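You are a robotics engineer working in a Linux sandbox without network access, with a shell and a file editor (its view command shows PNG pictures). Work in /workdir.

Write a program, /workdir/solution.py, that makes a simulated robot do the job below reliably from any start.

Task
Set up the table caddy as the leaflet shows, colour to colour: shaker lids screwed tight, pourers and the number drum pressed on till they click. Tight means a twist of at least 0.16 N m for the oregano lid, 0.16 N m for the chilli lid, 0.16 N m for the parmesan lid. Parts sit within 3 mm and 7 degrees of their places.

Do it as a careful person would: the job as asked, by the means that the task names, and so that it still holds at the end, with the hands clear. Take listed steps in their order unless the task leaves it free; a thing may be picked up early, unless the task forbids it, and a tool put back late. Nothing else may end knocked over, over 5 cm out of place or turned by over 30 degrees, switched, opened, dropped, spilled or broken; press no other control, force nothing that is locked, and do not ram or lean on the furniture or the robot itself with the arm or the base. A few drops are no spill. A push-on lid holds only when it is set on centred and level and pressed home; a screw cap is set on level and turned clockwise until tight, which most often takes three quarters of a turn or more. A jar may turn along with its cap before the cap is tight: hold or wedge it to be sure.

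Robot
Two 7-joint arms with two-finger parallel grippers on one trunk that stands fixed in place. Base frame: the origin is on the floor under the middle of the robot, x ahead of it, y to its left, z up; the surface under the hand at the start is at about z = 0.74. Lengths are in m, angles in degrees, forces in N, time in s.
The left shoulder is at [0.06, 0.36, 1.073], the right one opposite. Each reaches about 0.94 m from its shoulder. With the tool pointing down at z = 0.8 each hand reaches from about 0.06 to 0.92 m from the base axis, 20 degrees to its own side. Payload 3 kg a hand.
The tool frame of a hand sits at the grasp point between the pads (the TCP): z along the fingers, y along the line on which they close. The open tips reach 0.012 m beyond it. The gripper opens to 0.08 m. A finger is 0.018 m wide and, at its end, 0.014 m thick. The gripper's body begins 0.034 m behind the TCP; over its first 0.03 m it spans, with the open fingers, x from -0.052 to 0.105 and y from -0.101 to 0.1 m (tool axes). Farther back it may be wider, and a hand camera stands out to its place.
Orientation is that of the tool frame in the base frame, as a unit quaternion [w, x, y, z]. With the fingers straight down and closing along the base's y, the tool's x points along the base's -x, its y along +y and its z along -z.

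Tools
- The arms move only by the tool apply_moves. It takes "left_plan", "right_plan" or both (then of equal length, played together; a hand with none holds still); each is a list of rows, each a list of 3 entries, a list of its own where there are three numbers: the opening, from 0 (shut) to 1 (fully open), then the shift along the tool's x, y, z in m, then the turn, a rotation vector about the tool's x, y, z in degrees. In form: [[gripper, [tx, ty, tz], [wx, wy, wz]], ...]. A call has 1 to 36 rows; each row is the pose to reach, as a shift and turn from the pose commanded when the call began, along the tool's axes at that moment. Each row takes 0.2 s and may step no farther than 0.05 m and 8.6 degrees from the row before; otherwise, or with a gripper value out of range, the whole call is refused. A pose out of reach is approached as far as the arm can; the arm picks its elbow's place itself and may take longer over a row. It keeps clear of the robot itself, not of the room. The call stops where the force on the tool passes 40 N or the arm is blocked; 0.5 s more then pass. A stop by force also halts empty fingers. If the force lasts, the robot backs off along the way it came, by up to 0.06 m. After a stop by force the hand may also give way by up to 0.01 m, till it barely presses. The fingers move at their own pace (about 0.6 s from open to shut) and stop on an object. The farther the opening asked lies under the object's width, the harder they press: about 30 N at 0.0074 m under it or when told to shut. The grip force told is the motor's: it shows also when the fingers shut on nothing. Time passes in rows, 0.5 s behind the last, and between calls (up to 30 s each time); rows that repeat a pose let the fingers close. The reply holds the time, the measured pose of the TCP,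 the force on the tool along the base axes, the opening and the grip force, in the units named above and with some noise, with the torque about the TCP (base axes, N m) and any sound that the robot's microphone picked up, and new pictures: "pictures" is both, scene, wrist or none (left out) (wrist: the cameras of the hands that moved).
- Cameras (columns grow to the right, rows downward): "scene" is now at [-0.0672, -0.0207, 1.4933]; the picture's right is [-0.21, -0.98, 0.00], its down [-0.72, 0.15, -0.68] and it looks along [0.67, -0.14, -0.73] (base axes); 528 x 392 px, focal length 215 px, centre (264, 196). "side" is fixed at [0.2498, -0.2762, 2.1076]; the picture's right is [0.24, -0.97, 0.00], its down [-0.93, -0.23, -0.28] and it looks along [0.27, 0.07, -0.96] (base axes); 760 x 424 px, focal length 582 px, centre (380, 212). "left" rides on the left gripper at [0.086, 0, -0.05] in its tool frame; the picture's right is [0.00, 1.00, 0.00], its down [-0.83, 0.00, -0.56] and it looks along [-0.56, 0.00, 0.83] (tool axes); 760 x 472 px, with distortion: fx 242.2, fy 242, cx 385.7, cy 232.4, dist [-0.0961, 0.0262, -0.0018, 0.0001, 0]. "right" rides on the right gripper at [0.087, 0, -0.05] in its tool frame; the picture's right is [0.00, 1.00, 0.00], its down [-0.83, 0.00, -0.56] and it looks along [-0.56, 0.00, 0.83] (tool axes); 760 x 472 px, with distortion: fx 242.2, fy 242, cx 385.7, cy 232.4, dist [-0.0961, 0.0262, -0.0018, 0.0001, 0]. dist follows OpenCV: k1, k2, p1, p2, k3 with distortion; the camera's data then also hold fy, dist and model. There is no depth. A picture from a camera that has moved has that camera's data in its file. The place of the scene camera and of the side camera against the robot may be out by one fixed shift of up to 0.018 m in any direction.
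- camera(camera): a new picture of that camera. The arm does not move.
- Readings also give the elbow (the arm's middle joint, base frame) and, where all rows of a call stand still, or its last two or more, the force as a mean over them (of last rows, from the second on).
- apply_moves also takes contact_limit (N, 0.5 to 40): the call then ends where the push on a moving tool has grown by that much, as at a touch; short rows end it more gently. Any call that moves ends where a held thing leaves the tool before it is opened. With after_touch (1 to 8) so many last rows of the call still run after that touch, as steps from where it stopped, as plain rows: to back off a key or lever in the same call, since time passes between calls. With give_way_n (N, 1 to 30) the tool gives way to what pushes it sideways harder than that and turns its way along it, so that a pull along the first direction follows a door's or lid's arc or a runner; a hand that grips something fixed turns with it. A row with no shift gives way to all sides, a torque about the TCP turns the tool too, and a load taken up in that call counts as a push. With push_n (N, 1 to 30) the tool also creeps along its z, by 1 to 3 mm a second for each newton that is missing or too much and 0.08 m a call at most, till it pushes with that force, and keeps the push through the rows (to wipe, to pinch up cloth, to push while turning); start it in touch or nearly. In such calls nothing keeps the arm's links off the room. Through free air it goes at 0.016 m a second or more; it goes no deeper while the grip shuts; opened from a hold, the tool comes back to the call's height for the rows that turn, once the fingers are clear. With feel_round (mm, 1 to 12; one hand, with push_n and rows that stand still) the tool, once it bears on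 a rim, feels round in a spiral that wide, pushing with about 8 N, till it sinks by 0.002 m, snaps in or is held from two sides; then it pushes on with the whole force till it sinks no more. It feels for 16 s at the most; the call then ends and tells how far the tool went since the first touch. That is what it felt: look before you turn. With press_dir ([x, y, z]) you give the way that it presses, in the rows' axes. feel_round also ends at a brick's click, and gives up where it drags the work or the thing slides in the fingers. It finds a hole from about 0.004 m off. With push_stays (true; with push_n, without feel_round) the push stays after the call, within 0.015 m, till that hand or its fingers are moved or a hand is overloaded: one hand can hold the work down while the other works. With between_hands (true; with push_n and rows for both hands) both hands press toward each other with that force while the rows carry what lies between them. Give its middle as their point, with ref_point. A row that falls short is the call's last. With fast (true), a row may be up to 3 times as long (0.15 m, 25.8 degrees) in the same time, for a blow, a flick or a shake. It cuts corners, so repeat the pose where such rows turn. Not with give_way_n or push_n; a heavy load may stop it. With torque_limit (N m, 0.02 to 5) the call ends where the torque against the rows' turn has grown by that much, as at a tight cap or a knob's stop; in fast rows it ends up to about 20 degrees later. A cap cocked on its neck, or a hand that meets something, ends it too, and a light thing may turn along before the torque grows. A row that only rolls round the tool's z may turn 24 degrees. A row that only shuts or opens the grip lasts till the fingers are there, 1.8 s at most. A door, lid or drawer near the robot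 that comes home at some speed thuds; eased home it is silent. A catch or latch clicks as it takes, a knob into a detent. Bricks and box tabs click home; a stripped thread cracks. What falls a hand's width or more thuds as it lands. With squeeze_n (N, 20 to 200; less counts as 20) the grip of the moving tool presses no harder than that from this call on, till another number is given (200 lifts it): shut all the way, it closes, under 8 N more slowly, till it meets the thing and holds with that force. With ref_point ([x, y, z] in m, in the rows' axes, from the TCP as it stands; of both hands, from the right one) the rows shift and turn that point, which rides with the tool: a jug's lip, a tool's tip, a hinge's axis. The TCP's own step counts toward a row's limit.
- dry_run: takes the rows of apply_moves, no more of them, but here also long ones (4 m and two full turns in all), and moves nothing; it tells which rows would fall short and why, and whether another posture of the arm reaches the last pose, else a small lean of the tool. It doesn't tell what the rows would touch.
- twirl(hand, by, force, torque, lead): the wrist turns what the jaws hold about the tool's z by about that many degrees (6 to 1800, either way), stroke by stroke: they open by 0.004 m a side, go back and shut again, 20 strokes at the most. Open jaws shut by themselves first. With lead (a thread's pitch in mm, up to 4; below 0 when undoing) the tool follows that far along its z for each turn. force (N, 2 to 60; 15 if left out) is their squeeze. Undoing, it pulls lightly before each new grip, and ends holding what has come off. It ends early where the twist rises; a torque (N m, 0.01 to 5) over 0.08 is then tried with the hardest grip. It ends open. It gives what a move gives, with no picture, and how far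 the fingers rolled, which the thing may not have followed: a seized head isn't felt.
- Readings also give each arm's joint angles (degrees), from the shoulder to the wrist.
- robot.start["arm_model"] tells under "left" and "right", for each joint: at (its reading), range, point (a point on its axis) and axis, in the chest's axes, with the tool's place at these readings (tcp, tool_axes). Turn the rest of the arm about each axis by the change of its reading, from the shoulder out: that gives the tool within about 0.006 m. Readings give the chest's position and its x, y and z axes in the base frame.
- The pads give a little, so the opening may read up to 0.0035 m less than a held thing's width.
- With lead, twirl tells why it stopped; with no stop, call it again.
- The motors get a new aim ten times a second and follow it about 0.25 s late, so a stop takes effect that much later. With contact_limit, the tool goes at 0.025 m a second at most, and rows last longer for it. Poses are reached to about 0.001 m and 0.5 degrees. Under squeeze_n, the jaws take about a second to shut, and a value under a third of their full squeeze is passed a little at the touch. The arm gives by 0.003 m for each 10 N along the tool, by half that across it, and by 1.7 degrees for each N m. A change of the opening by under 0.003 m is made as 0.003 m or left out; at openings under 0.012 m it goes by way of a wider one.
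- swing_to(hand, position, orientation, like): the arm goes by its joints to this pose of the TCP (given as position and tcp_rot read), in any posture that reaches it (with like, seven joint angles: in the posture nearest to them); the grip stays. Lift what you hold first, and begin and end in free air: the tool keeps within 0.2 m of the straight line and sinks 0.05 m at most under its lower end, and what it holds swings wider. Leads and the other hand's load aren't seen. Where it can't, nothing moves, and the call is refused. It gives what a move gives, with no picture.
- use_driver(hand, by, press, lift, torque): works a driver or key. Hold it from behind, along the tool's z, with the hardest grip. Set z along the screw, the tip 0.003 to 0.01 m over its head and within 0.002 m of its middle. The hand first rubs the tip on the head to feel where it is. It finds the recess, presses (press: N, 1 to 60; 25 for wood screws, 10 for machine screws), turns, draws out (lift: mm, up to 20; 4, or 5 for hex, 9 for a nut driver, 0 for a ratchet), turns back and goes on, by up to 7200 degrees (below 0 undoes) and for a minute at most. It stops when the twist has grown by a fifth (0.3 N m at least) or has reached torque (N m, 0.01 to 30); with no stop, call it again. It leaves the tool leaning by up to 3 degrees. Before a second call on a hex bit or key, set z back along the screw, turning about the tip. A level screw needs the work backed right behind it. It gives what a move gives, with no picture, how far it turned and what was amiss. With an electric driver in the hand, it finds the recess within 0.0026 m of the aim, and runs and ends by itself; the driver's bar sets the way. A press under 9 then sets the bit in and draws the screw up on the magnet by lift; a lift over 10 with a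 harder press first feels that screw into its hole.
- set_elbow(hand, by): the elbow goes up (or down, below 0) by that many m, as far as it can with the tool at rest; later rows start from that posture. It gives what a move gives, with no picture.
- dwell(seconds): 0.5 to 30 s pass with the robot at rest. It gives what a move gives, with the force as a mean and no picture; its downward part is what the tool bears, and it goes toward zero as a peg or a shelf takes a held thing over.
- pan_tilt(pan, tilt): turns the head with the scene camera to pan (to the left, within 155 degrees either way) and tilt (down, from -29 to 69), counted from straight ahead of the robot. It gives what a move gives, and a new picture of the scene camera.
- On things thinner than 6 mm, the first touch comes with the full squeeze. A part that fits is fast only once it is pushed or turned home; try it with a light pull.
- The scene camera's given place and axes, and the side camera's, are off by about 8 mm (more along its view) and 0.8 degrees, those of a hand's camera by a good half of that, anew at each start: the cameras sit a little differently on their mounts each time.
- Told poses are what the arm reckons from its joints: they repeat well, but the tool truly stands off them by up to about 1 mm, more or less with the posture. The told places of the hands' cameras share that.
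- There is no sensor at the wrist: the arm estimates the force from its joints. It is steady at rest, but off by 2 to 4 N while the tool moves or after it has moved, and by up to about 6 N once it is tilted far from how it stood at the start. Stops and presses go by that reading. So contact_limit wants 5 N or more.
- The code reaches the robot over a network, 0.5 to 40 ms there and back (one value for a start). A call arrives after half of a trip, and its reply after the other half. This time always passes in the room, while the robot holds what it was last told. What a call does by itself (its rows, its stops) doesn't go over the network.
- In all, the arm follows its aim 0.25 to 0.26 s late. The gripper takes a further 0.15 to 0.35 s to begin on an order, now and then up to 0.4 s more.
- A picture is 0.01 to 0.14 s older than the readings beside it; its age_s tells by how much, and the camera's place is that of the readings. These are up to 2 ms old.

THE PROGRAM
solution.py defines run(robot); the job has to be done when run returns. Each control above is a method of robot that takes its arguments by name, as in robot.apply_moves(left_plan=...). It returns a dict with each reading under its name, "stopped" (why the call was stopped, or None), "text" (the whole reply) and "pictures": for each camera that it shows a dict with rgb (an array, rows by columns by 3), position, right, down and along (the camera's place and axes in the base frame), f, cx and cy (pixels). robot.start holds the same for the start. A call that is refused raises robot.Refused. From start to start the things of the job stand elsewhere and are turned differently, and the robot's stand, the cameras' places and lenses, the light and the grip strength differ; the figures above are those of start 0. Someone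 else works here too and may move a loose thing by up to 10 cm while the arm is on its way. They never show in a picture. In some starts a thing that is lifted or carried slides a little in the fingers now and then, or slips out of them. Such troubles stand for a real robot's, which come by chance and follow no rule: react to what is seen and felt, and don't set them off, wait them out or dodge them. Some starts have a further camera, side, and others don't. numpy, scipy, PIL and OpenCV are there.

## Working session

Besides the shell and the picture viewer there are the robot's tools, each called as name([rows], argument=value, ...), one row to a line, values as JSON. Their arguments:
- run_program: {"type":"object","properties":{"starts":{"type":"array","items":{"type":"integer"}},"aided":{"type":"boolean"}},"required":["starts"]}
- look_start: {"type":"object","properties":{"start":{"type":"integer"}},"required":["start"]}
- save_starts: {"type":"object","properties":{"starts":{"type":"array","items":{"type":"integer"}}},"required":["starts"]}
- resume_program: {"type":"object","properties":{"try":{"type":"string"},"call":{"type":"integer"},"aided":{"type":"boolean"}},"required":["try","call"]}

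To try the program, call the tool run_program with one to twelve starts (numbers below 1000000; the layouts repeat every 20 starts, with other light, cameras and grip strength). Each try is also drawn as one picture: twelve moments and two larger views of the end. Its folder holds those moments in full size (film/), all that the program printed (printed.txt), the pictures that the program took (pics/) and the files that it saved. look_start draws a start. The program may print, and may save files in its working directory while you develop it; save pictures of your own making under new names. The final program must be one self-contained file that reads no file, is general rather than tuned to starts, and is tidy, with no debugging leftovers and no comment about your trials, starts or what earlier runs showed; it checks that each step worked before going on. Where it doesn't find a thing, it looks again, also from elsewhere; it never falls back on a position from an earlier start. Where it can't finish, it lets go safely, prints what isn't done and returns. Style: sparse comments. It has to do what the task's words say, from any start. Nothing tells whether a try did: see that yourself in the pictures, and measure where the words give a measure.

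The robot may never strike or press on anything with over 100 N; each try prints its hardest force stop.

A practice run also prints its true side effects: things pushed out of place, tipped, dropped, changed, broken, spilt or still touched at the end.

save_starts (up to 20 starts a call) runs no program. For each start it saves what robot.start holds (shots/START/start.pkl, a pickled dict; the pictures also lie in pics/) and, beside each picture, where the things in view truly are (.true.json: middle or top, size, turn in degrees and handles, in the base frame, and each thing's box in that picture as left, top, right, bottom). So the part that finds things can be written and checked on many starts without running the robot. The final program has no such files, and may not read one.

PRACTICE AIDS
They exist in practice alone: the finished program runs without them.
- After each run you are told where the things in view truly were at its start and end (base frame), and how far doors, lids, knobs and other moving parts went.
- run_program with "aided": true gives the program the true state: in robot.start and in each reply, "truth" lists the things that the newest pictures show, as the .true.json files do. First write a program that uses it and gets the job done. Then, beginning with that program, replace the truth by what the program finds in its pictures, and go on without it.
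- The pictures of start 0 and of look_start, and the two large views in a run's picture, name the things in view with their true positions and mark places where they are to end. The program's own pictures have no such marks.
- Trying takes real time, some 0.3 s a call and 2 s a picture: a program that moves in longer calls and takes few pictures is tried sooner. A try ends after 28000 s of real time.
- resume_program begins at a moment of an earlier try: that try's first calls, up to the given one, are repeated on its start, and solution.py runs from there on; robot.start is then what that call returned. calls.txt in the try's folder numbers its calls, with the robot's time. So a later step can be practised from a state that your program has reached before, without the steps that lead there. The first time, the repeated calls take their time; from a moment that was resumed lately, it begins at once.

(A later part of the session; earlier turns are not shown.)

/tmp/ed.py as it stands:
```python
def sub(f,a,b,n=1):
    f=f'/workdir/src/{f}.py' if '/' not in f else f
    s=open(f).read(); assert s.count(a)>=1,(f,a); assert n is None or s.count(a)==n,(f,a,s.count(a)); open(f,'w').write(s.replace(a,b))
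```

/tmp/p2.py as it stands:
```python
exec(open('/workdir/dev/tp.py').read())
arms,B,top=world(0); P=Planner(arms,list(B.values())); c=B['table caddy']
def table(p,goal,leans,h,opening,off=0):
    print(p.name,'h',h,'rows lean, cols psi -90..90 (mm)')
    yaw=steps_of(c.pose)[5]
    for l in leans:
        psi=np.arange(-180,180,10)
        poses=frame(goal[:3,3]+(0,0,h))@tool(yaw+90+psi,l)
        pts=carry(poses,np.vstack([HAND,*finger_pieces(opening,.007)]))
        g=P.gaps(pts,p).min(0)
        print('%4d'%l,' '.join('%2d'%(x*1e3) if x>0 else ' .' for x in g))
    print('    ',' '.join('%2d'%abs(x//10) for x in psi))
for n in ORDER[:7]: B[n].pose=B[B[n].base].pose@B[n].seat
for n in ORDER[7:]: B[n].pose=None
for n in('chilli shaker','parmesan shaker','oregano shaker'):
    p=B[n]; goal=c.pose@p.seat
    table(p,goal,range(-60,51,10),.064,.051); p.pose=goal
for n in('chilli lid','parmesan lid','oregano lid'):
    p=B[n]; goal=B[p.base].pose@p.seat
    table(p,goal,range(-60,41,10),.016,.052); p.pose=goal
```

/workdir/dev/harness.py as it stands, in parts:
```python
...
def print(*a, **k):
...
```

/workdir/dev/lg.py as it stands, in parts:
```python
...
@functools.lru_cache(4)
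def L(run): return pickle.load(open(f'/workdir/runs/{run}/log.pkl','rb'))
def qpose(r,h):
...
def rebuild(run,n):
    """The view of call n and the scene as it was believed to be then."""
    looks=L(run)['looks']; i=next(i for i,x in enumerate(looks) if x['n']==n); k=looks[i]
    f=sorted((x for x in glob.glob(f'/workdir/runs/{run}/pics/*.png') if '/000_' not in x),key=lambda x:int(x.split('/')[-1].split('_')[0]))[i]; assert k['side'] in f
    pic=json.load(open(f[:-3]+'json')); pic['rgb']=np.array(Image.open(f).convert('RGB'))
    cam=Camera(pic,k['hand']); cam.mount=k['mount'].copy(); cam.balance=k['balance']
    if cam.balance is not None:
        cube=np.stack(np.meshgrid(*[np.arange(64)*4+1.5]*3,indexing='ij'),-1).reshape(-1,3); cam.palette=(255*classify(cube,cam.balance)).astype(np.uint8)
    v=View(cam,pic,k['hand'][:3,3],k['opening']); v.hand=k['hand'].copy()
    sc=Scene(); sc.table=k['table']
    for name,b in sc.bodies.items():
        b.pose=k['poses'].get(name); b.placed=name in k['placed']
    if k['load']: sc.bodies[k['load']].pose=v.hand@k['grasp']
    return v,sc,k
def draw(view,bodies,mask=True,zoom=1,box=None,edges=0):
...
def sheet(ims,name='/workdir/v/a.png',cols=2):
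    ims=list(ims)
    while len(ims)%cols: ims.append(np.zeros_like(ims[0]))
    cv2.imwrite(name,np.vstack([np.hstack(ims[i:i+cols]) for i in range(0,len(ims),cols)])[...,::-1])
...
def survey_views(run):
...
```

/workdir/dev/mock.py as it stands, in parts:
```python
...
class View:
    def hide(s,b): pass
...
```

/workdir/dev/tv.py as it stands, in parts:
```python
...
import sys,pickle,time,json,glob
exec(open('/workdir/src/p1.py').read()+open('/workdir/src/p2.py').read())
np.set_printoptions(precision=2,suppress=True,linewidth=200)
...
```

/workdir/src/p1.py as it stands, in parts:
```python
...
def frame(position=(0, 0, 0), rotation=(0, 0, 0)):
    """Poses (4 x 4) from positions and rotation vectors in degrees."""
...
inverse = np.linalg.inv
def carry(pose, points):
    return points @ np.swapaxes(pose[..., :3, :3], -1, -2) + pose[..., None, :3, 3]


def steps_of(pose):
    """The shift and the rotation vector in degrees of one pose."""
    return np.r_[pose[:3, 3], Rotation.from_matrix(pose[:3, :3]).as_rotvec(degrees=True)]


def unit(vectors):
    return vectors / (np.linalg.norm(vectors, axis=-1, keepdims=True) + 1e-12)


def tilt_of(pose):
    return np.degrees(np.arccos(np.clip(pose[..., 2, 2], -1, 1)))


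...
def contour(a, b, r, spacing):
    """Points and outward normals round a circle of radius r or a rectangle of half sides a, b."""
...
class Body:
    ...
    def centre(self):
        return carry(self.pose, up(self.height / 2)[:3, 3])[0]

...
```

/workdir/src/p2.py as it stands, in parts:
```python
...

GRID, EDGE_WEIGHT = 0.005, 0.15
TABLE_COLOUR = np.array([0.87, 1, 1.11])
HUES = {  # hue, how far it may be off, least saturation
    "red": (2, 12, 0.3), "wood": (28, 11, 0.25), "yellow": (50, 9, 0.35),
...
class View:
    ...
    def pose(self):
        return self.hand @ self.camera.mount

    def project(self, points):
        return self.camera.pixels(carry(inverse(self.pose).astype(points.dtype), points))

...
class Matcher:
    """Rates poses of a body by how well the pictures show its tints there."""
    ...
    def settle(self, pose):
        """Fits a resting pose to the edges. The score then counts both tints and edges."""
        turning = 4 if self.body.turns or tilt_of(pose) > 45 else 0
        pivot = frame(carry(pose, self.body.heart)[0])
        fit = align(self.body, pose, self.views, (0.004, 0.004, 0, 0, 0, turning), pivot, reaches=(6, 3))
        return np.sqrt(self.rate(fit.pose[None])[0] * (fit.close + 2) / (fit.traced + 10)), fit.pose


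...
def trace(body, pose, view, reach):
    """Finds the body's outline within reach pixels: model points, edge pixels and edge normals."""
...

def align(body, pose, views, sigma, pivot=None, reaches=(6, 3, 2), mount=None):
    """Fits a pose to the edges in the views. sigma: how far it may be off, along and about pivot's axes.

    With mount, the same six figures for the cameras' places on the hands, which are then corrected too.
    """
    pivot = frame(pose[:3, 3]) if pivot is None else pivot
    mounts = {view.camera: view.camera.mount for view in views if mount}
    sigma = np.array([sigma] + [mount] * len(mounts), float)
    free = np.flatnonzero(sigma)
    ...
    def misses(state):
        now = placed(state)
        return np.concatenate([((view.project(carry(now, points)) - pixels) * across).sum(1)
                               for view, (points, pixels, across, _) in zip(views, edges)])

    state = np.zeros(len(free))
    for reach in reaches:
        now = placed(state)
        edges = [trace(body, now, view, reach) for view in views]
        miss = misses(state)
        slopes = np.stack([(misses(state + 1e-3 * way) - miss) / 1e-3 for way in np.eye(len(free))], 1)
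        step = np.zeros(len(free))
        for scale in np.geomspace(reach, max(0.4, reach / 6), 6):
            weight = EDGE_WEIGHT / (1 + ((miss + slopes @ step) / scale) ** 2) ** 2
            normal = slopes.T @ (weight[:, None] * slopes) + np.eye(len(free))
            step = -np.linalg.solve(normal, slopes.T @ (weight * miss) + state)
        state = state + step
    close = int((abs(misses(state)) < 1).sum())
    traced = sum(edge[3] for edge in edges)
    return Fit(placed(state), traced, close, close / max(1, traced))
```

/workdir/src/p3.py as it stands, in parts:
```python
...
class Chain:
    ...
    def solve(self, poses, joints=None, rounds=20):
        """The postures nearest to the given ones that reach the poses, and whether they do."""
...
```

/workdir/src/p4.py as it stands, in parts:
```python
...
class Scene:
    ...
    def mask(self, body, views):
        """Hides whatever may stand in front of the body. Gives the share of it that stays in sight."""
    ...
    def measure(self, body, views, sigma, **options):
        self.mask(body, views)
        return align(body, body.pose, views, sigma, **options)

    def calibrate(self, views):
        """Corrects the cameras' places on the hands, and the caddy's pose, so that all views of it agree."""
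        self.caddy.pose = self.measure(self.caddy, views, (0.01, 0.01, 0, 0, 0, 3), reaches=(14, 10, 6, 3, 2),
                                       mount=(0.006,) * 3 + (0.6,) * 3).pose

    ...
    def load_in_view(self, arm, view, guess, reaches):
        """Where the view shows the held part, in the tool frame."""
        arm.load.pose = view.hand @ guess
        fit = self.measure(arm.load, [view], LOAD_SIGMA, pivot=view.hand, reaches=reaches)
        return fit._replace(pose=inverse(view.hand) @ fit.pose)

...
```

```bash
cd /workdir && for s in 40 51 56; do echo "## $s"; awk '/===== number post/{f=1} /===== number drum/{f=0} f' runs/026_start$s/dev.txt | cut -c1-150 | awk '/lower h/{n++} n<3 || /lower h/ || /=====/' | head -50; done
```

```text
## 40
[143 189s] ===== number post
[143 189s]  pick number post left cost 4.0 lean -25>65 head -95>-9
[148 198s]    confirm number post True 0.74/0.74 moved 1 [0.3 0.7 0. ] tilt 90.0/90
[151 201s]    confirm number post True 0.69/0.69 moved 1 [-0.2 -0.1  0. ] tilt 90.0/90
[154 205s]   closed w=0.0194 [ 0.1 -0.1  0. ] tilt 90.0/90
[155 205s]   grasp [-0.1 -0.1  0.1] tilt 90.1/90 seen 0.91/117 [-1.2 -0.2  1.7  0.   0.2 -0. ]
[159 211s]    load 0.80/117 [-0.5  0.1  0.4 -0.  -0.1 -0. ] [ 0.2 -1.   0.8] tilt 0.1/0
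[159 211s]    caddy 0.00/0 moved [0. 0. 0.] [-1.6  1.2 -0.3] tilt 0.0/0
[161 212s]    load 0.70/117 [-0.5  0.1  0.4 -0.   0.2 -0. ] [ 0.2 -1.2  0.4] tilt 0.1/0
[161 212s]    load 0.70/117 [-0.5  0.1  0.4 -0.   0.2 -0. ] [ 0.2 -1.2  0.4] tilt 0.1/0
[161 212s]    caddy 0.30/23 moved [-0.  -0.1  0.1] [-1.6  1.1 -0.3] tilt 0.0/0
[163 214s]   lower h=18.8 stop dev [0.6 0.1] F [-0.1  1.   2.2] true off x 2.2 y 1.6 z 0.837 tilt 0
[165 215s]    load 0.67/117 [-0.5  0.1  0.4  0.   0.1 -0. ] [ 0.6 -1.2  0.1] tilt 0.1/0
[165 215s]    load 0.68/117 [-0.5  0.1  0.4  0.   0.1  0. ] [ 0.6 -1.2  0.1] tilt 0.1/0
[165 215s]    caddy 0.28/25 moved [-0.  -0.2  0.1] [-1.6  1.  -0.2] tilt 0.0/0
[167 217s]   lower h=18.9 stop dev [-0.5 -0.2] F [ 0.4  1.5 -0.3] true off x 1.2 y 1.8 z 0.837 tilt 0
[169 218s]    load 0.68/117 [-0.5  0.1  0.4 -0.   0.2 -0. ] [-0.4 -1.1  0.8] tilt 0.1/0
[169 218s]    load 0.68/117 [-0.5  0.1  0.4 -0.   0.2 -0. ] [-0.4 -1.1  0.8] tilt 0.1/0
[169 218s]    caddy 0.36/25 moved [-0.  -0.2  0.1] [-1.6  1.  -0.2] tilt 0.0/0
[171 220s]   lower h=18.7 stop dev [-0.1 -0.3] F [-1.9  0.6  1.1] true off x 3.2 y 1.5 z 0.837 tilt 0
[175 223s]   lower h=18.7 stop dev [-0.2 -0.5] F [ 0.1 -0.8  2.4] true off x 1.9 y -0.4 z 0.837 tilt 0
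[179 226s]   lower h=18.7 stop dev [-0.  -0.7] F [-0.2 -0.1  2.1] true off x 2.2 y 1.6 z 0.837 tilt 0
[183 229s]   lower h=18.6 stop dev [ 0.1 -0.2] F [1.5 0.3 0.8] true off x 3.0 y 0.5 z 0.837 tilt 0
[187 232s]   lower h=18.7 stop dev [ 0.2 -0.4] F [-2.6 -0.4  1.3] true off x 2.4 y 2.6 z 0.837 tilt 0
[191 235s]   lower h=18.9 stop dev [-0. -0.] F [0.8 1.1 1.9] true off x 0.4 y 2.9 z 0.837 tilt 0
[195 239s]   lower h=0.9 stop dev [ 0.4 -0. ] F [ 0.6 -1.   1.3] true off x 0.1 y 0.9 z 0.819 tilt 0
## 51
[170 256s] ===== number post
[170 256s]  pick number post right cost 6.2 lean -25>65 head 135>90
[173 262s]    confirm number post True 0.81/0.81 moved 1 [0.5 1.2 0. ] tilt 90.0/90
[176 264s]    confirm number post True 0.62/0.62 moved 1 [-0.1  0.9  0. ] tilt 90.0/90
[179 268s]   closed w=0.0196 [-0.   0.9  0. ] tilt 90.0/90
[180 268s]   grasp [-0.6  0.5 -0. ] tilt 90.0/90 seen 0.89/95 [ 0.2  0.   0.9 -0.  -0.6 -0. ]
[180 268s]   set down
[183 272s]    load 0.95/97 [-0.5  0.1  2.  -0.   1.   0. ] [ 0.3 -0.4  0.2] tilt 0.1/0
[185 276s]   lower h=0.3 stop dev [ 0.3 -0.1] F [ 2.9 -1.4  0.4] true off x 350.8 y -98.7 z 0.811 tilt 1
[187 278s] ===== number post
[187 278s]  pick number post right cost 0.4 lean 10>10 head 180>163
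[190 281s]    confirm number post True 0.70/0.70 moved 2 [-2.4  0.4 -0. ] tilt 0.0/0
[193 283s]    confirm number post True 0.79/0.79 moved 0 [-2.2  0.3 -0. ] tilt 0.0/0
[196 288s]   closed w=0.0196 [-2.4  0.4 -0. ] tilt 0.0/0
[197 288s]   grasp [-2.3  0.3  0. ] tilt 0.1/0 seen 0.87/126 [-0.1  0.   1.1  0.   0.9 -0. ]
[200 292s]    load 0.65/126 [ 0.1 -0.1  1.3  0.  -0.3  0. ] [-3.1  0.5 -0.2] tilt 0.3/0
[200 292s]    load 0.66/128 [ 1.1 -0.1  3.   0.  -1.1  0. ] [-3.1  0.5 -0.2] tilt 0.3/0
[200 292s]    caddy 0.97/276 moved [-0.2 -0.4 -0. ] [-0.3  0.5 -0.2] tilt 0.0/0
[202 294s]    load 0.58/126 [ 0.3  0.1 -0.4 -0.  -0.  -0. ] [-2.9  1.5  0.4] tilt 0.2/0
[202 294s]    load 0.57/128 [ 1.5  0.1  2.8 -0.  -1.1 -0. ] [-2.9  1.5  0.4] tilt 0.2/0
[202 294s]    caddy 0.97/507 moved [-0.1 -0.   0.1] [-0.3  0.5 -0.1] tilt 0.0/0
[204 296s]   lower h=18.1 stop dev [0.6 0.3] F [ 0.6 -0.4  0.2] true off x 2.6 y -1.0 z 0.837 tilt 0
[206 297s]    load 0.54/126 [ 0.4  0.1 -0.5  0.  -0.1  0. ] [-3.1  0.7 -0.2] tilt 0.2/0
[206 297s]    load 0.55/128 [ 1.8  0.1  3.5 -0.  -1.4 -0. ] [-3.1  0.7 -0.2] tilt 0.2/0
[206 297s]    caddy 0.96/253 moved [ 0.  -0.   0.1] [-0.3  0.5 -0.1] tilt 0.0/0
[208 299s]   lower h=17.8 stop dev [ 0.2 -0.2] F [ 0.  -0.1  0.3] true off x 1.9 y 0.2 z 0.837 tilt 0
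[212 302s]   lower h=18.2 stop dev [ 0.4 -0. ] F [ 0.5 -1.1  0.9] true off x 3.8 y -0.3 z 0.837 tilt 0
[216 305s]   lower h=18.2 stop dev [0.2 0.2] F [-0.2  0.   0.3] true off x 1.6 y -0.7 z 0.837 tilt 0
[220 308s]   lower h=18.0 stop dev [0.1 0.4] F [ 0.  -1.2  0.2] true off x 1.9 y 0.2 z 0.837 tilt 0
[224 311s]   lower h=18.1 stop dev [0.  0.3] F [ 1.  -0.7 -0.4] true off x 2.6 y -1.0 z 0.837 tilt 0
[228 314s]   lower h=18.1 stop dev [ 0.5 -0.1] F [ 0.2 -1.1  0.5] true off x 3.1 y 0.9 z 0.837 tilt 0
[232 318s]   lower h=0.3 stop dev [-0.4  0.4] F [-0.3 -0.4  0.9] true off x 0.6 y -0.4 z 0.819 tilt 0
## 56
[186 286s] ===== number post
[186 286s]  pick number post left cost 6.0 lean -35>55 head -90>-90
[190 297s]    confirm number post True 0.70/0.70 moved 2 [-0.1  0.5  0. ] tilt 90.0/90
[193 299s]    confirm number post True 0.81/0.81 moved 1 [0.3 0.1 0. ] tilt 90.0/90
[196 303s]   closed w=0.0195 [-0.   0.2  0. ] tilt 90.0/90
[197 303s]   grasp [-0.4  0.  -0. ] tilt 90.0/90 seen 0.96/81 [-0.8  0.1  1.9  0.  -0.  -0. ]
[197 303s]   set down
[200 307s]    load 0.84/82 [-0.1  0.   0.1  0.   0.  -0. ] [-0.3  0.9  0.6] tilt 0.2/0
[202 310s]   lower h=0.2 stop dev [0.1 0.1] F [-0.4 -1.2  1.9] true off x 329.3 y 82.3 z 0.811 tilt 0
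[204 313s] ===== number post
[204 313s]  pick number post left cost 0.3 lean 10>10 head 180>153
[207 316s]    confirm number post True 0.78/0.78 moved 2 [-2.4  0.1 -0. ] tilt 0.0/0
[210 318s]    confirm number post True 0.78/0.78 moved 1 [-2.9  0.3 -0. ] tilt 0.0/0
[213 322s]   closed w=0.0195 [-2.9  0.3 -0. ] tilt 0.0/0
[214 322s]   grasp [-2.9  0.3  0. ] tilt 0.2/0 seen 0.90/126 [-0.8  0.   1.   0.   1.5 -0. ]
[217 325s]    load 0.66/125 [-0.5 -0.1  0.3  0.   0.1 -0. ] [-2.7  1.7  0.1] tilt 0.1/0
[217 325s]    load 0.74/129 [ 1.6 -0.2  4.2  0.  -1.7 -0. ] [-2.7  1.7  0.1] tilt 0.1/0
[217 325s]    caddy 0.97/275 moved [ 0.2  1.1 -0.1] [-0.   0.7 -0.1] tilt 0.0/0
[219 327s]    load 0.52/126 [ 0.7  0.1 -0.4 -0.  -0.3  0. ] [-2.7  1.5 -0.1] tilt 0.1/0
[219 327s]    load 0.55/128 [ 2.2  0.1  4.  -0.  -1.9  0. ] [-2.7  1.5 -0.1] tilt 0.1/0
[219 327s]    caddy 0.96/514 moved [-0.   0.  -0.2] [-0.1  0.7 -0.3] tilt 0.0/0
[221 329s]   lower h=18.4 stop dev [0. 0.] F [ 0.5 -0.6  1.9] true off x 2.9 y 0.5 z 0.837 tilt 0
[223 330s]    load 0.55/126 [ 0.7  0.1 -0.4 -0.  -0.3  0. ] [-2.4  2.4 -0.2] tilt 0.1/0
[223 330s]    load 0.57/128 [ 2.1  0.1  4.  -0.  -1.9  0. ] [-2.4  2.4 -0.2] tilt 0.1/0
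[223 330s]    caddy 0.94/258 moved [-0.  -0.  -0.1] [-0.1  0.7 -0.4] tilt 0.0/0
[225 332s]   lower h=18.5 stop dev [-0.3 -0.2] F [ 1.  -1.6  2.4] true off x 1.5 y 0.0 z 0.837 tilt 0
[229 335s]   lower h=18.2 stop dev [-0.2  0.1] F [ 0.7 -1.9  3.5] true off x 3.8 y -0.0 z 0.837 tilt 0
[233 338s]   lower h=18.5 stop dev [-0.3  0.2] F [ 0.3 -2.5  2.4] true off x 2.0 y -1.3 z 0.837 tilt 0
[237 341s]   lower h=18.5 stop dev [-0.8  0.1] F [-1.4 -0.4  0.1] true off x 2.0 y 0.9 z 0.837 tilt 0
[241 344s]   lower h=18.5 stop dev [-0.5 -0.1] F [ 0.4 -1.8  0.4] true off x 3.3 y -0.9 z 0.837 tilt 0
[245 347s]   lower h=18.4 stop dev [-0.   0.2] F [-0.4  0.   3.6] true off x 2.9 y 0.5 z 0.837 tilt 0
[249 350s]   lower h=17.2 stop dev [-0.6  0.2] F [ 0.3 -0.8  2.3] true off x 0.6 y 0.5 z 0.836 tilt 0
[253 353s]   lower h=17.3 stop dev [-0.9 -0.3] F [-2.9 -0.1  1.3] true off x 0.2 y -0.4 z 0.836 tilt 0
[257 356s]   lower h=18.4 stop dev [-0.7 -0.1] F [ 0.1 -1.1  1.5] true off x 3.3 y 1.3 z 0.837 tilt 0
[261 360s]   lower h=18.5 stop dev [ 0.1 -0.3] F [0.3 0.  1.5] true off x 4.7 y -0.5 z 0.837 tilt 0
[265 364s]   lower h=0.4 stop dev [ 0.2 -0. ] F [-1.6 -0.1  1.8] true off x 0.2 y -0.4 z 0.819 tilt 0
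```

```bash
cd /workdir && cat > /tmp/t4.py <<'E'
exec(open('/workdir/dev/lg.py').read())
ims=[]
for run,ns in (('026_start56',(207,210,214)),):
  for n in ns:
    v,sc,k=rebuild(run,n); p=sc.parts['number post']; t=k['truth']['number post']
    print(t['centre'],t['yaw'],steps_of(p.pose))
    p.pose[:2,3]=t['centre'][:2]; sc.mask(p,[v])
    u=v.project(carry(p.pose,p.corners)); c=(u.min(0)+u.max(0))/2; x0=int(np.clip(c[0]-60,0,640)); y0=int(np.clip(c[1]-110,0,250))
    ims.append(draw(v,[p],mask=False,zoom=4,box=(x0,y0,x0+120,y0+220),edges=4))
sheet(ims,cols=3)
E
python3 /tmp/t4.py; grep -n "upright" -B8 runs/027_start56/dev.txt | cut -c1-200 | grep -v stroke
```

```text
[0.75, 0.28, 0.811] -90.0 [  0.75   0.28   0.74   0.    -0.   -90.  ]
[0.75, 0.28, 0.811] -90.0 [  0.748   0.28    0.74   -0.      0.    -89.896]
[0.75, 0.28, 0.811] -90.0 [  0.747   0.28    0.74    0.     -0.    -90.243]
124-[598 782s]   screwed [0.702, -0.103, 0.821]
125-[601 784s]    caddy 0.81/32 moved [0.1 0.1 0. ] [-2.2 -2.1  0.1] tilt 0.0/0
126-[601 784s]    lid 0.73/85 moved [0.6 1.4 0. ] [-0.9 -0.3 -0.4] tilt 0.0/0
127:[601 784s]   upright [([0.702, -0.103, 0.821], 0), ([0.702, -0.103, 0.786], 0)] caddy [-2.2 -2.1  0.1] tilt 0.0/0
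--
165-[702 939s]   screwed [0.736, -0.043, 0.821]
166-[705 941s]    caddy 0.15/27 moved [0. 0. 0.] [-3.6 -2.4  0.1] tilt 0.0/0
167-[705 941s]    lid 0.66/87 moved [ 1.4 -0.2  0. ] [-2.  -3.6 -0.4] tilt 0.0/0
168:[705 941s]   upright [([0.736, -0.043, 0.821], 0), ([0.736, -0.043, 0.786], 0)] caddy [-3.6 -2.4  0.1] tilt 0.0/0
--
259-[818 1077s]   screwed [0.677, -0.16, 0.821]
260-[821 1080s]    caddy 0.97/72 moved [ 0.2 -0.   0. ] [-0.4 -0.2  0.2] tilt 0.0/0
261-[821 1080s]    lid 0.70/60 moved [ 1.9 -0.5  0. ] [ 1.7 -0.9 -0.3] tilt 0.0/0
262:[821 1080s]   upright [([0.677, -0.16, 0.821], 0), ([0.677, -0.16, 0.786], 0)] caddy [-0.4 -0.2  0.2] tilt 0.0/0
```

View /workdir/v/a.png

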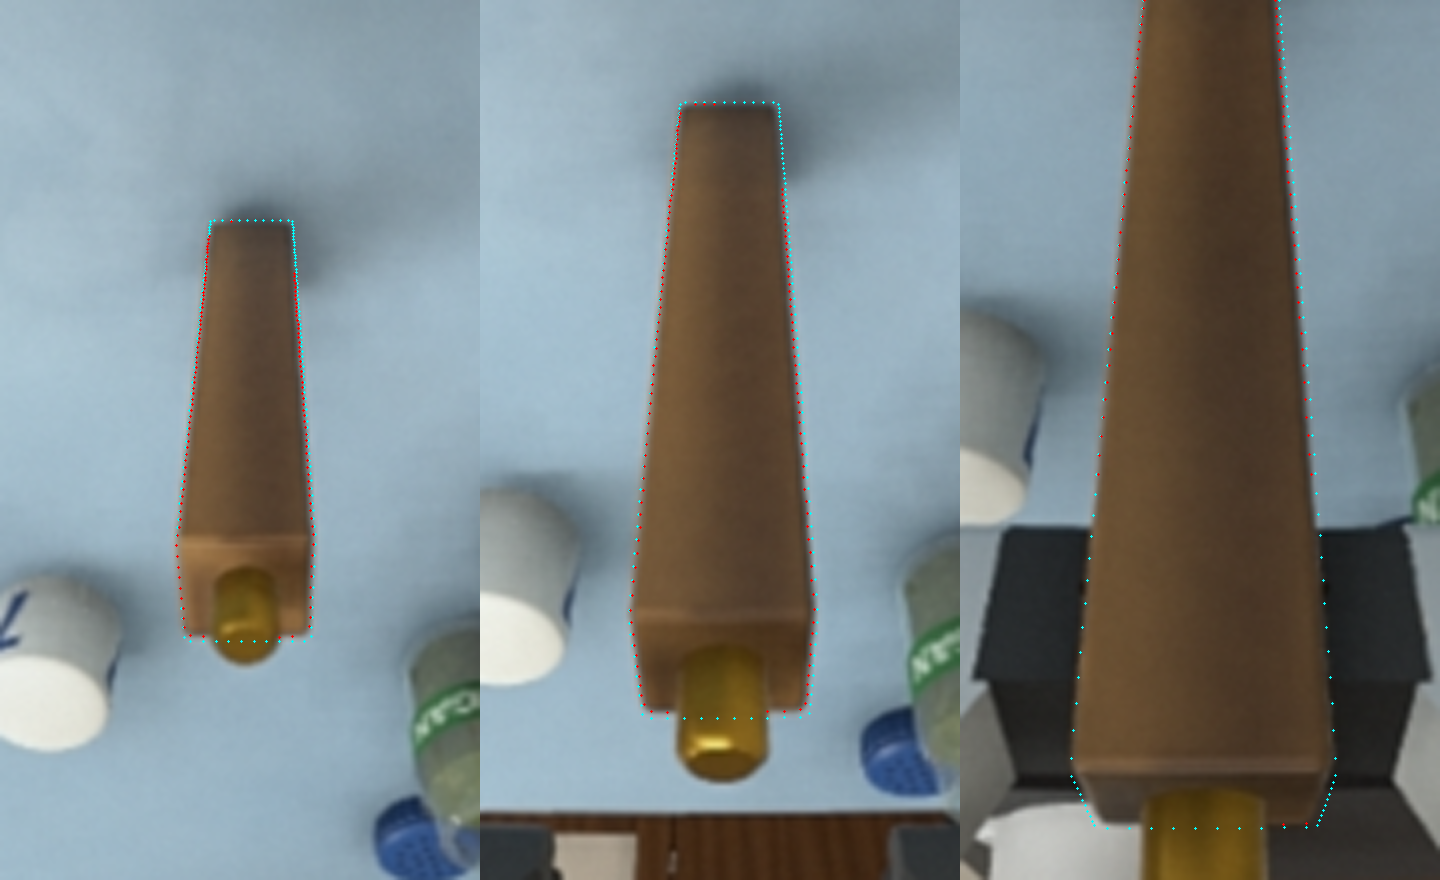

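```bash
cd /workdir && cat > /tmp/t5.py <<'E'
exec(open('/workdir/dev/lg.py').read())
import inspect
src=open('/workdir/src/p2.py').read(); src=src[src.index('def align('):]
src=src.replace("mount=None):","mount=None, swell=0):")
src=src.replace("for way in np.eye(len(free))], 1)\n        step = np.zeros(len(free))","for way in np.eye(len(free))] + [0*miss+SW[0]], 1)\n        step = np.zeros(len(free)+1)")
src=src.replace("+ np.eye(len(free))\n","+ np.eye(len(free)+1)\n").replace("(weight * miss) + state)","(weight * miss) + np.r_[state,0])").replace("state = state + step","state = state + step[:-1]; SW[1]=step[-1]*SW[0]")
SW=[0,0]; exec(src)
res={}
for run in sorted(os.listdir('/workdir/runs')):
    if run[:3] not in ('023','026','021'): continue
    looks=L(run)['looks']
    for i,k in enumerate(looks):
        if k['phase'].startswith('closed') and looks[i-1]['phase'].startswith('pick') and looks[i-2]['phase']==looks[i-1]['phase']:
            name=k['phase'][7:]; t=k['truth'].get(name); t=looks[i-1]['truth'].get(name)
            if not t or looks[i-1]['n']-t.get('n',0)>1: continue
            v1,_,_=rebuild(run,looks[i-2]['n']); v2,sc,_=rebuild(run,looks[i-1]['n']); p=sc.parts[name]
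            p.pose=Matcher(p,[v2],p.pose).settle(p.pose)[1] if sc.mask(p,[v2])>.4 else p.pose
            lying=tilt_of(p.pose)>45; out=[]
            y=v2.hand[:3,1]; x=np.cross((0,0,1),y)
            for sw in (0,.2,.5,1):
                SW[0]=sw
                f=sc.measure(p,[v1,v2],(0.002,0.002,0.0005,0,0,2*(lying or p.turns>0)),pivot=frame(p.centre()),reaches=(4,2))
                d=(carry(f.pose,np.array([[0,0,p.height/2]]))[0]-t['centre'])*1e3; out+= [d@x,d@y]
            res.setdefault((p.kind,lying),[]).append(out+[SW[1]])
for k,v in res.items():
    v=np.array(v); print(k,len(v),'mean x',v[:,0:8:2].mean(0).round(2),'rms x',np.sqrt((v[:,0:8:2]**2).mean(0)).round(2),'max x',abs(v[:,0:8:2]).max(0).round(1),'rms y',np.sqrt((v[:,1:8:2]**2).mean(0)).round(2),'swell',v[:,8].mean().round(2),v[:,8].std().round(2))
E
time python3 /tmp/t5.py
```

```text
('cruet', np.False_) 48 mean x [0.3  0.3  0.3  0.29] rms x [0.65 0.66 0.66 0.65] max x [1.6 1.6 1.6 1.6] rms y [0.51 0.51 0.52 0.52] swell 0.03 0.08
('shaker', np.False_) 67 mean x [0.07 0.07 0.08 0.08] rms x [0.61 0.61 0.62 0.63] max x [1.4 1.4 1.4 1.5] rms y [0.54 0.54 0.53 0.53] swell -0.0 0.09
('pourer', np.True_) 44 mean x [-0.39 -0.35 -0.18 -0.05] rms x [0.76 0.74 0.67 0.64] max x [2.2 2.2 2.2 2.1] rms y [0.65 0.64 0.63 0.62] swell -0.55 0.13
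('bundle', np.False_) 25 mean x [-0.02 -0.02 -0.01  0.  ] rms x [0.49 0.48 0.48 0.48] max x [1.2 1.2 1.2 1.2] rms y [0.71 0.71 0.72 0.72] swell -0.18 0.11
('post', np.True_) 29 mean x [-0.23 -0.21 -0.2  -0.18] rms x [0.69 0.66 0.63 0.62] max x [1.8 1.6 1.6 1.6] rms y [0.52 0.52 0.52 0.53] swell -0.3 0.12
('drum', np.False_) 22 mean x [0.55 0.65 0.73 0.82] rms x [1.27 1.32 1.24 1.19] max x [2.4 2.3 2.3 2.3] rms y [0.65 0.63 0.62 0.63] swell -0.53 0.18
('lid', np.False_) 70 mean x [-0.06 -0.03  0.06  0.36] rms x [0.85 0.85 0.83 0.85] max x [2.4 2.5 2.5 2.4] rms y [0.6  0.6  0.59 0.6 ] swell -0.6 0.22
('dispenser', np.False_) 21 mean x [-0.87 -0.88 -0.97 -1.11] rms x [1.01 1.02 1.1  1.23] max x [1.6 1.6 1.7 2. ] rms y [0.74 0.74 0.74 0.74] swell 0.24 0.22
('post', np.False_) 2 mean x [-1.96 -1.45 -0.08  0.19] rms x [1.97 1.48 0.28 0.25] max x [2.2 1.8 0.3 0.4] rms y [0.25 0.25 0.23 0.23] swell -0.5 0.0
('shaker', np.True_) 2 mean x [-0.3  -0.3  -0.3  -0.31] rms x [0.96 0.96 0.96 0.97] max x [1.2 1.2 1.2 1.2] rms y [1.33 1.33 1.33 1.33] swell -0.09 0.1
real	1m38.808s
user	1m32.796s
sys	0m4.452s
```

```bash
cd /workdir && cat > /tmp/e5.py <<'E'
exec(open('/tmp/ed.py').read())
sub('p2','''        slopes = np.stack([(misses(state + 1e-3 * way) - miss) / 1e-3 for way in np.eye(len(free))], 1)
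        step = np.zeros(len(free))
''','''        slopes = np.stack([(misses(state + 1e-3 * way) - miss) / 1e-3 for way in np.eye(len(free))], 1)
        slopes = np.c_[slopes, np.full(len(miss), SWELL)]
        step = np.zeros(len(free) + 1)
''')
sub('p2','''            normal = slopes.T @ (weight[:, None] * slopes) + np.eye(len(free))
            step = -np.linalg.solve(normal, slopes.T @ (weight * miss) + state)
        state = state + step
''','''            normal = slopes.T @ (weight[:, None] * slopes) + np.eye(len(step))
            step = -np.linalg.solve(normal, slopes.T @ (weight * miss) + np.r_[state, 0])
        state = state + step[:-1]
''')
sub('p2','''GRID, EDGE_WEIGHT = 0.005, 0.15
''','''GRID, EDGE_WEIGHT = 0.005, 0.15
SWELL = 0.6  # by how many pixels blur and shading may make a whole outline look wider or narrower
''')
E
python3 /tmp/e5.py; cat > /tmp/t6.py <<'E'
exec(open('/workdir/dev/lg.py').read())
res={}; cal=[]
for run in sorted(os.listdir('/workdir/runs')):
    if run[:3] not in ('023','026'): continue
    looks=L(run)['looks']; ref=None
    for i,k in enumerate(looks):
        if k['phase'].startswith('closed'):
            v,sc,_=rebuild(run,k['n']); name=k['phase'][7:]; ref=(v,name); seen=None; cnt=0
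        elif k['phase'].startswith('seat') and k['load'] and ref and ref[1]==k['load'] and cnt<2:
            cnt+=1
            v,sc,_=rebuild(run,k['n']); p=sc.parts[k['load']]
            class A: load=p
            if seen is None: g0=k['grasp']; seen={}
            out=[]
            for SWELL in (0,.6):
                if SWELL not in seen:
                    f=sc.load_in_view(A,ref[0],g0,(3,2)); seen[SWELL]=sc.load_in_view(A,ref[0],f.pose,(3,2))
                f=sc.load_in_view(A,v,seen[SWELL].pose,(3,2)); g=f.pose@inverse(seen[SWELL].pose)@g0
                out+=[np.linalg.norm(carry(g,p.corners)-carry(g0,p.corners),axis=1).max()*1e3,f.share/seen[SWELL].share]
            res.setdefault(p.kind,[]).append(out)
    views,sc,T=survey_views(run); row=[]; p0=sc.caddy.pose.copy(); cams={v.camera for v in views}; m0={c:c.mount.copy() for c in cams}
    ms=[]
    for SWELL in (0,.6):
        for c in cams: c.mount=m0[c].copy()
        sc.caddy.pose=p0.copy(); sc.calibrate(views); row+=list((sc.caddy.pose[:2,3]-T['table caddy']['centre'][:2])*1e3); ms.append([c.mount.copy() for c in cams])
    cal.append(row+[max(np.linalg.norm((a-b)[:3,3]) for a,b in zip(*ms))*1e3])
for k,v in res.items():
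    v=np.array(v); print(k,len(v),'moved pct 50/80/95',np.percentile(v[:,0],(50,80,95)).round(1),np.percentile(v[:,2],(50,80,95)).round(1),'share',np.median(v[:,1]).round(2),np.median(v[:,3]).round(2))
cal=np.array(cal); print('caddy rms',np.sqrt((cal**2).mean(0)), cal[:,4].max())
E
time python3 /tmp/t6.py
```

```text
cruet 64 moved pct 50/80/95 [0.3 0.4 0.6] [0.3 0.4 0.5] share 0.96 0.97
pourer 64 moved pct 50/80/95 [0.5 0.7 1.3] [0.5 0.7 1.3] share 0.86 0.88
bundle 30 moved pct 50/80/95 [0.3 0.8 1. ] [0.4 0.9 1.1] share 0.95 0.95
post 32 moved pct 50/80/95 [1.1 1.6 2.4] [0.7 1.6 1.9] share 0.77 0.76
drum 32 moved pct 50/80/95 [0.6 0.9 1.1] [0.6 0.9 1.1] share 0.81 0.82
shaker 96 moved pct 50/80/95 [0.2 0.3 0.4] [0.2 0.3 0.5] share 0.98 0.98
lid 108 moved pct 50/80/95 [0.5 0.9 1.2] [0.5 0.9 1.2] share 1.0 1.01
dispenser 32 moved pct 50/80/95 [1.1 2.4 3. ] [1.  2.1 2.6] share 0.94 0.93
caddy rms [0.454 0.364 0.457 0.366 0.12 ] 0.28116864966225963
real	2m31.983s
user	2m28.852s
sys	0m1.340s
```

```bash
cd /workdir && cat > /tmp/t7.py <<'E'
exec(open('/workdir/dev/lg.py').read())
class Foot(Caddy):
    def outline(self,eye):
        rim, normals = contour(self.key.a, self.key.b, 0, 0.004)
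        near = (unit(eye - rim) * normals).sum(1) > 0.1
        yield "wood", rim[near], np.cross((0, 0, 1), normals[near]), normals[near]
for run in sorted(os.listdir('/workdir/runs')):
    if run[:3] not in ('026',): continue
    views,sc,T=survey_views(run); f=Foot(sc.parts); f.pose=sc.caddy.pose; out=[]
    for k,p in sc.parts.items():
        pass
    for v in views:
        v.hide([])
        if np.linalg.norm(v.pose[:3,3]-f.centre())>.42: continue
        try: pts,px,ac,n=trace(f,f.pose,v,4)
        except ValueError: continue
        if n<30 or len(pts)<10: continue
        m=((px-v.project(carry(f.pose,pts)))*ac).sum(1)
        el=np.degrees(np.arcsin(unit(v.pose[:3,3]-carry(f.pose,pts).mean(0))[2]))
        out.append(f'{el:.0f}:{len(pts)/n:.1f}/{np.median(m):.1f}')
    print(run,' '.join(out))
ims=[]
for run,n in (('027_start56',705),('027_start56',717),('027_start56',821),('026_start40',161)):
    v,sc,k=rebuild(run,n); sc.mask(sc.caddy,[v]); ims.append(draw(v,[sc.caddy],edges=4))
sheet(ims)
E
time python3 /tmp/t7.py
```

```text
026_start40 36:0.5/-0.1 54:0.5/-0.1 34:0.5/-0.1
026_start41 50:0.7/0.0 54:0.7/-0.3 34:0.4/1.3
026_start42 78:1.0/-3.5 53:0.9/-0.4 33:0.4/-0.2 53:0.3/0.6 38:1.0/-0.2
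026_start43 53:0.6/-0.4 55:0.5/-0.4 36:0.3/-1.1
026_start44 53:1.0/-0.5 54:1.0/-0.5 36:0.4/-0.7
026_start48 53:1.0/-0.4 36:0.3/-0.3 56:0.6/-0.2 36:0.4/0.3
026_start51 54:0.7/-0.1 53:0.9/-0.3 35:0.4/-0.4
026_start56 55:0.7/-0.6 52:1.0/-0.7 34:0.3/-0.4
026_start57 52:0.7/-0.3 35:0.2/-0.5 55:0.8/-0.3 36:0.4/-0.9
026_start62 54:0.3/-0.6 34:0.3/-0.3 39:1.0/-0.8
real	0m20.845s
user	0m20.404s
sys	0m0.420s
```

View /workdir/v/a.png

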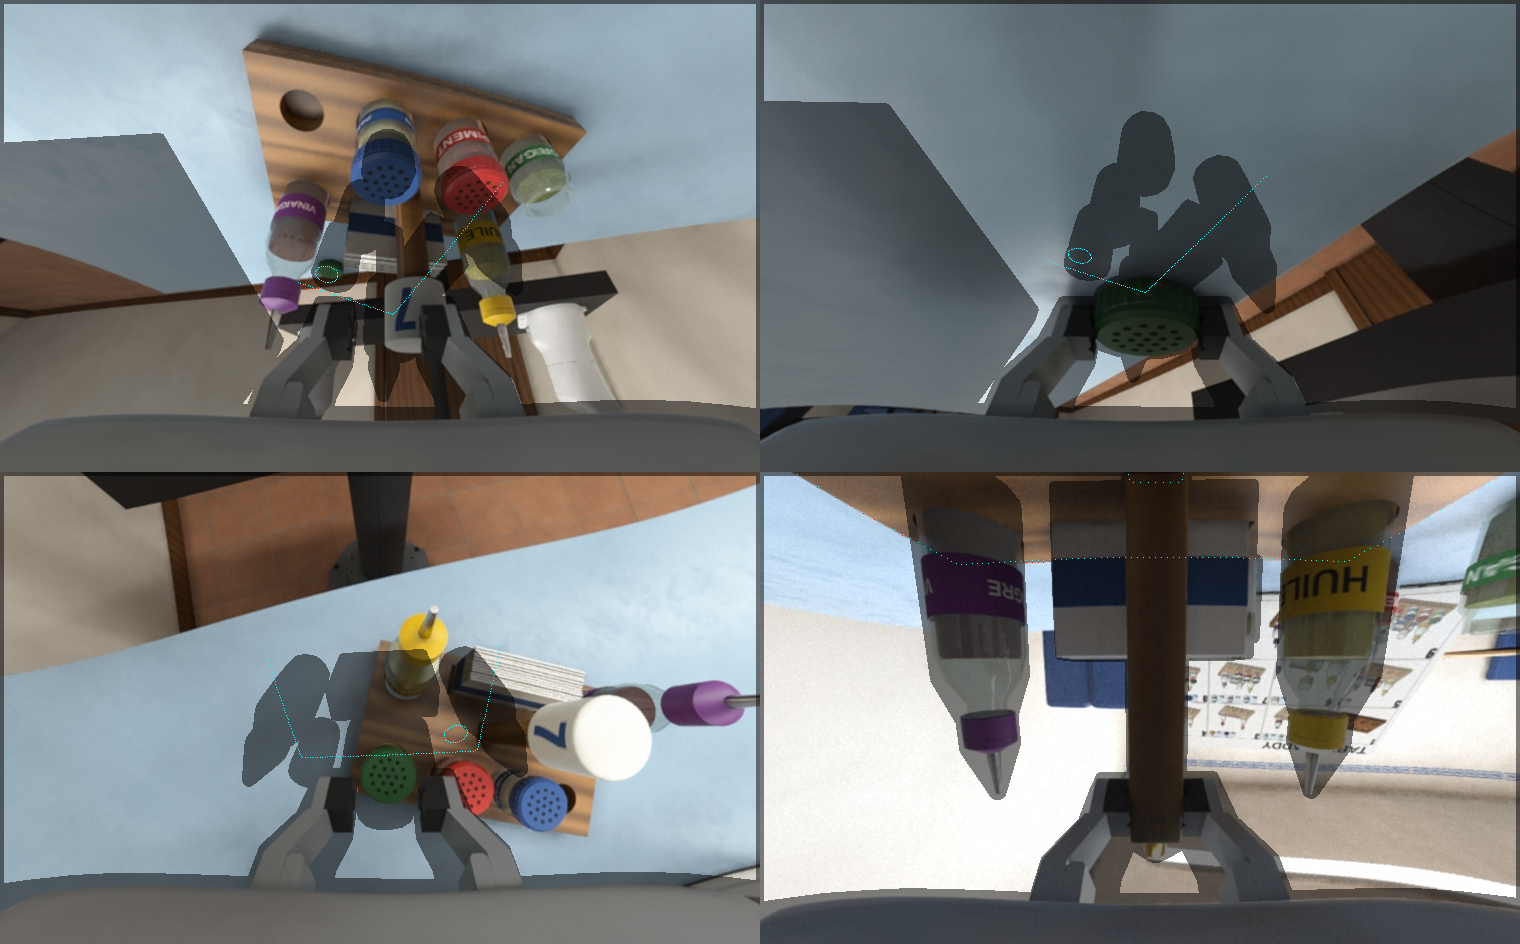

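```bash
cd /workdir && sed -i "s|key=lambda x:int(x.split('/')\[-1\].split('_')\[0\]))\[i\]|key=lambda x:int(x.split('/')[-1].split('_')[0]))[i-len(looks)]|" dev/lg.py && cat > /tmp/t8.py <<'E'
exec(open('/workdir/dev/lg.py').read())
ims=[]
for run,n in (('027_start56',705),('027_start56',717),('027_start56',821),('026_start40',159)):
    v,sc,k=rebuild(run,n); sc.mask(sc.caddy,[v]); ims.append(draw(v,[sc.caddy],edges=4))
sheet(ims)
E
python3 /tmp/t8.py
```

```text
(no output)
```

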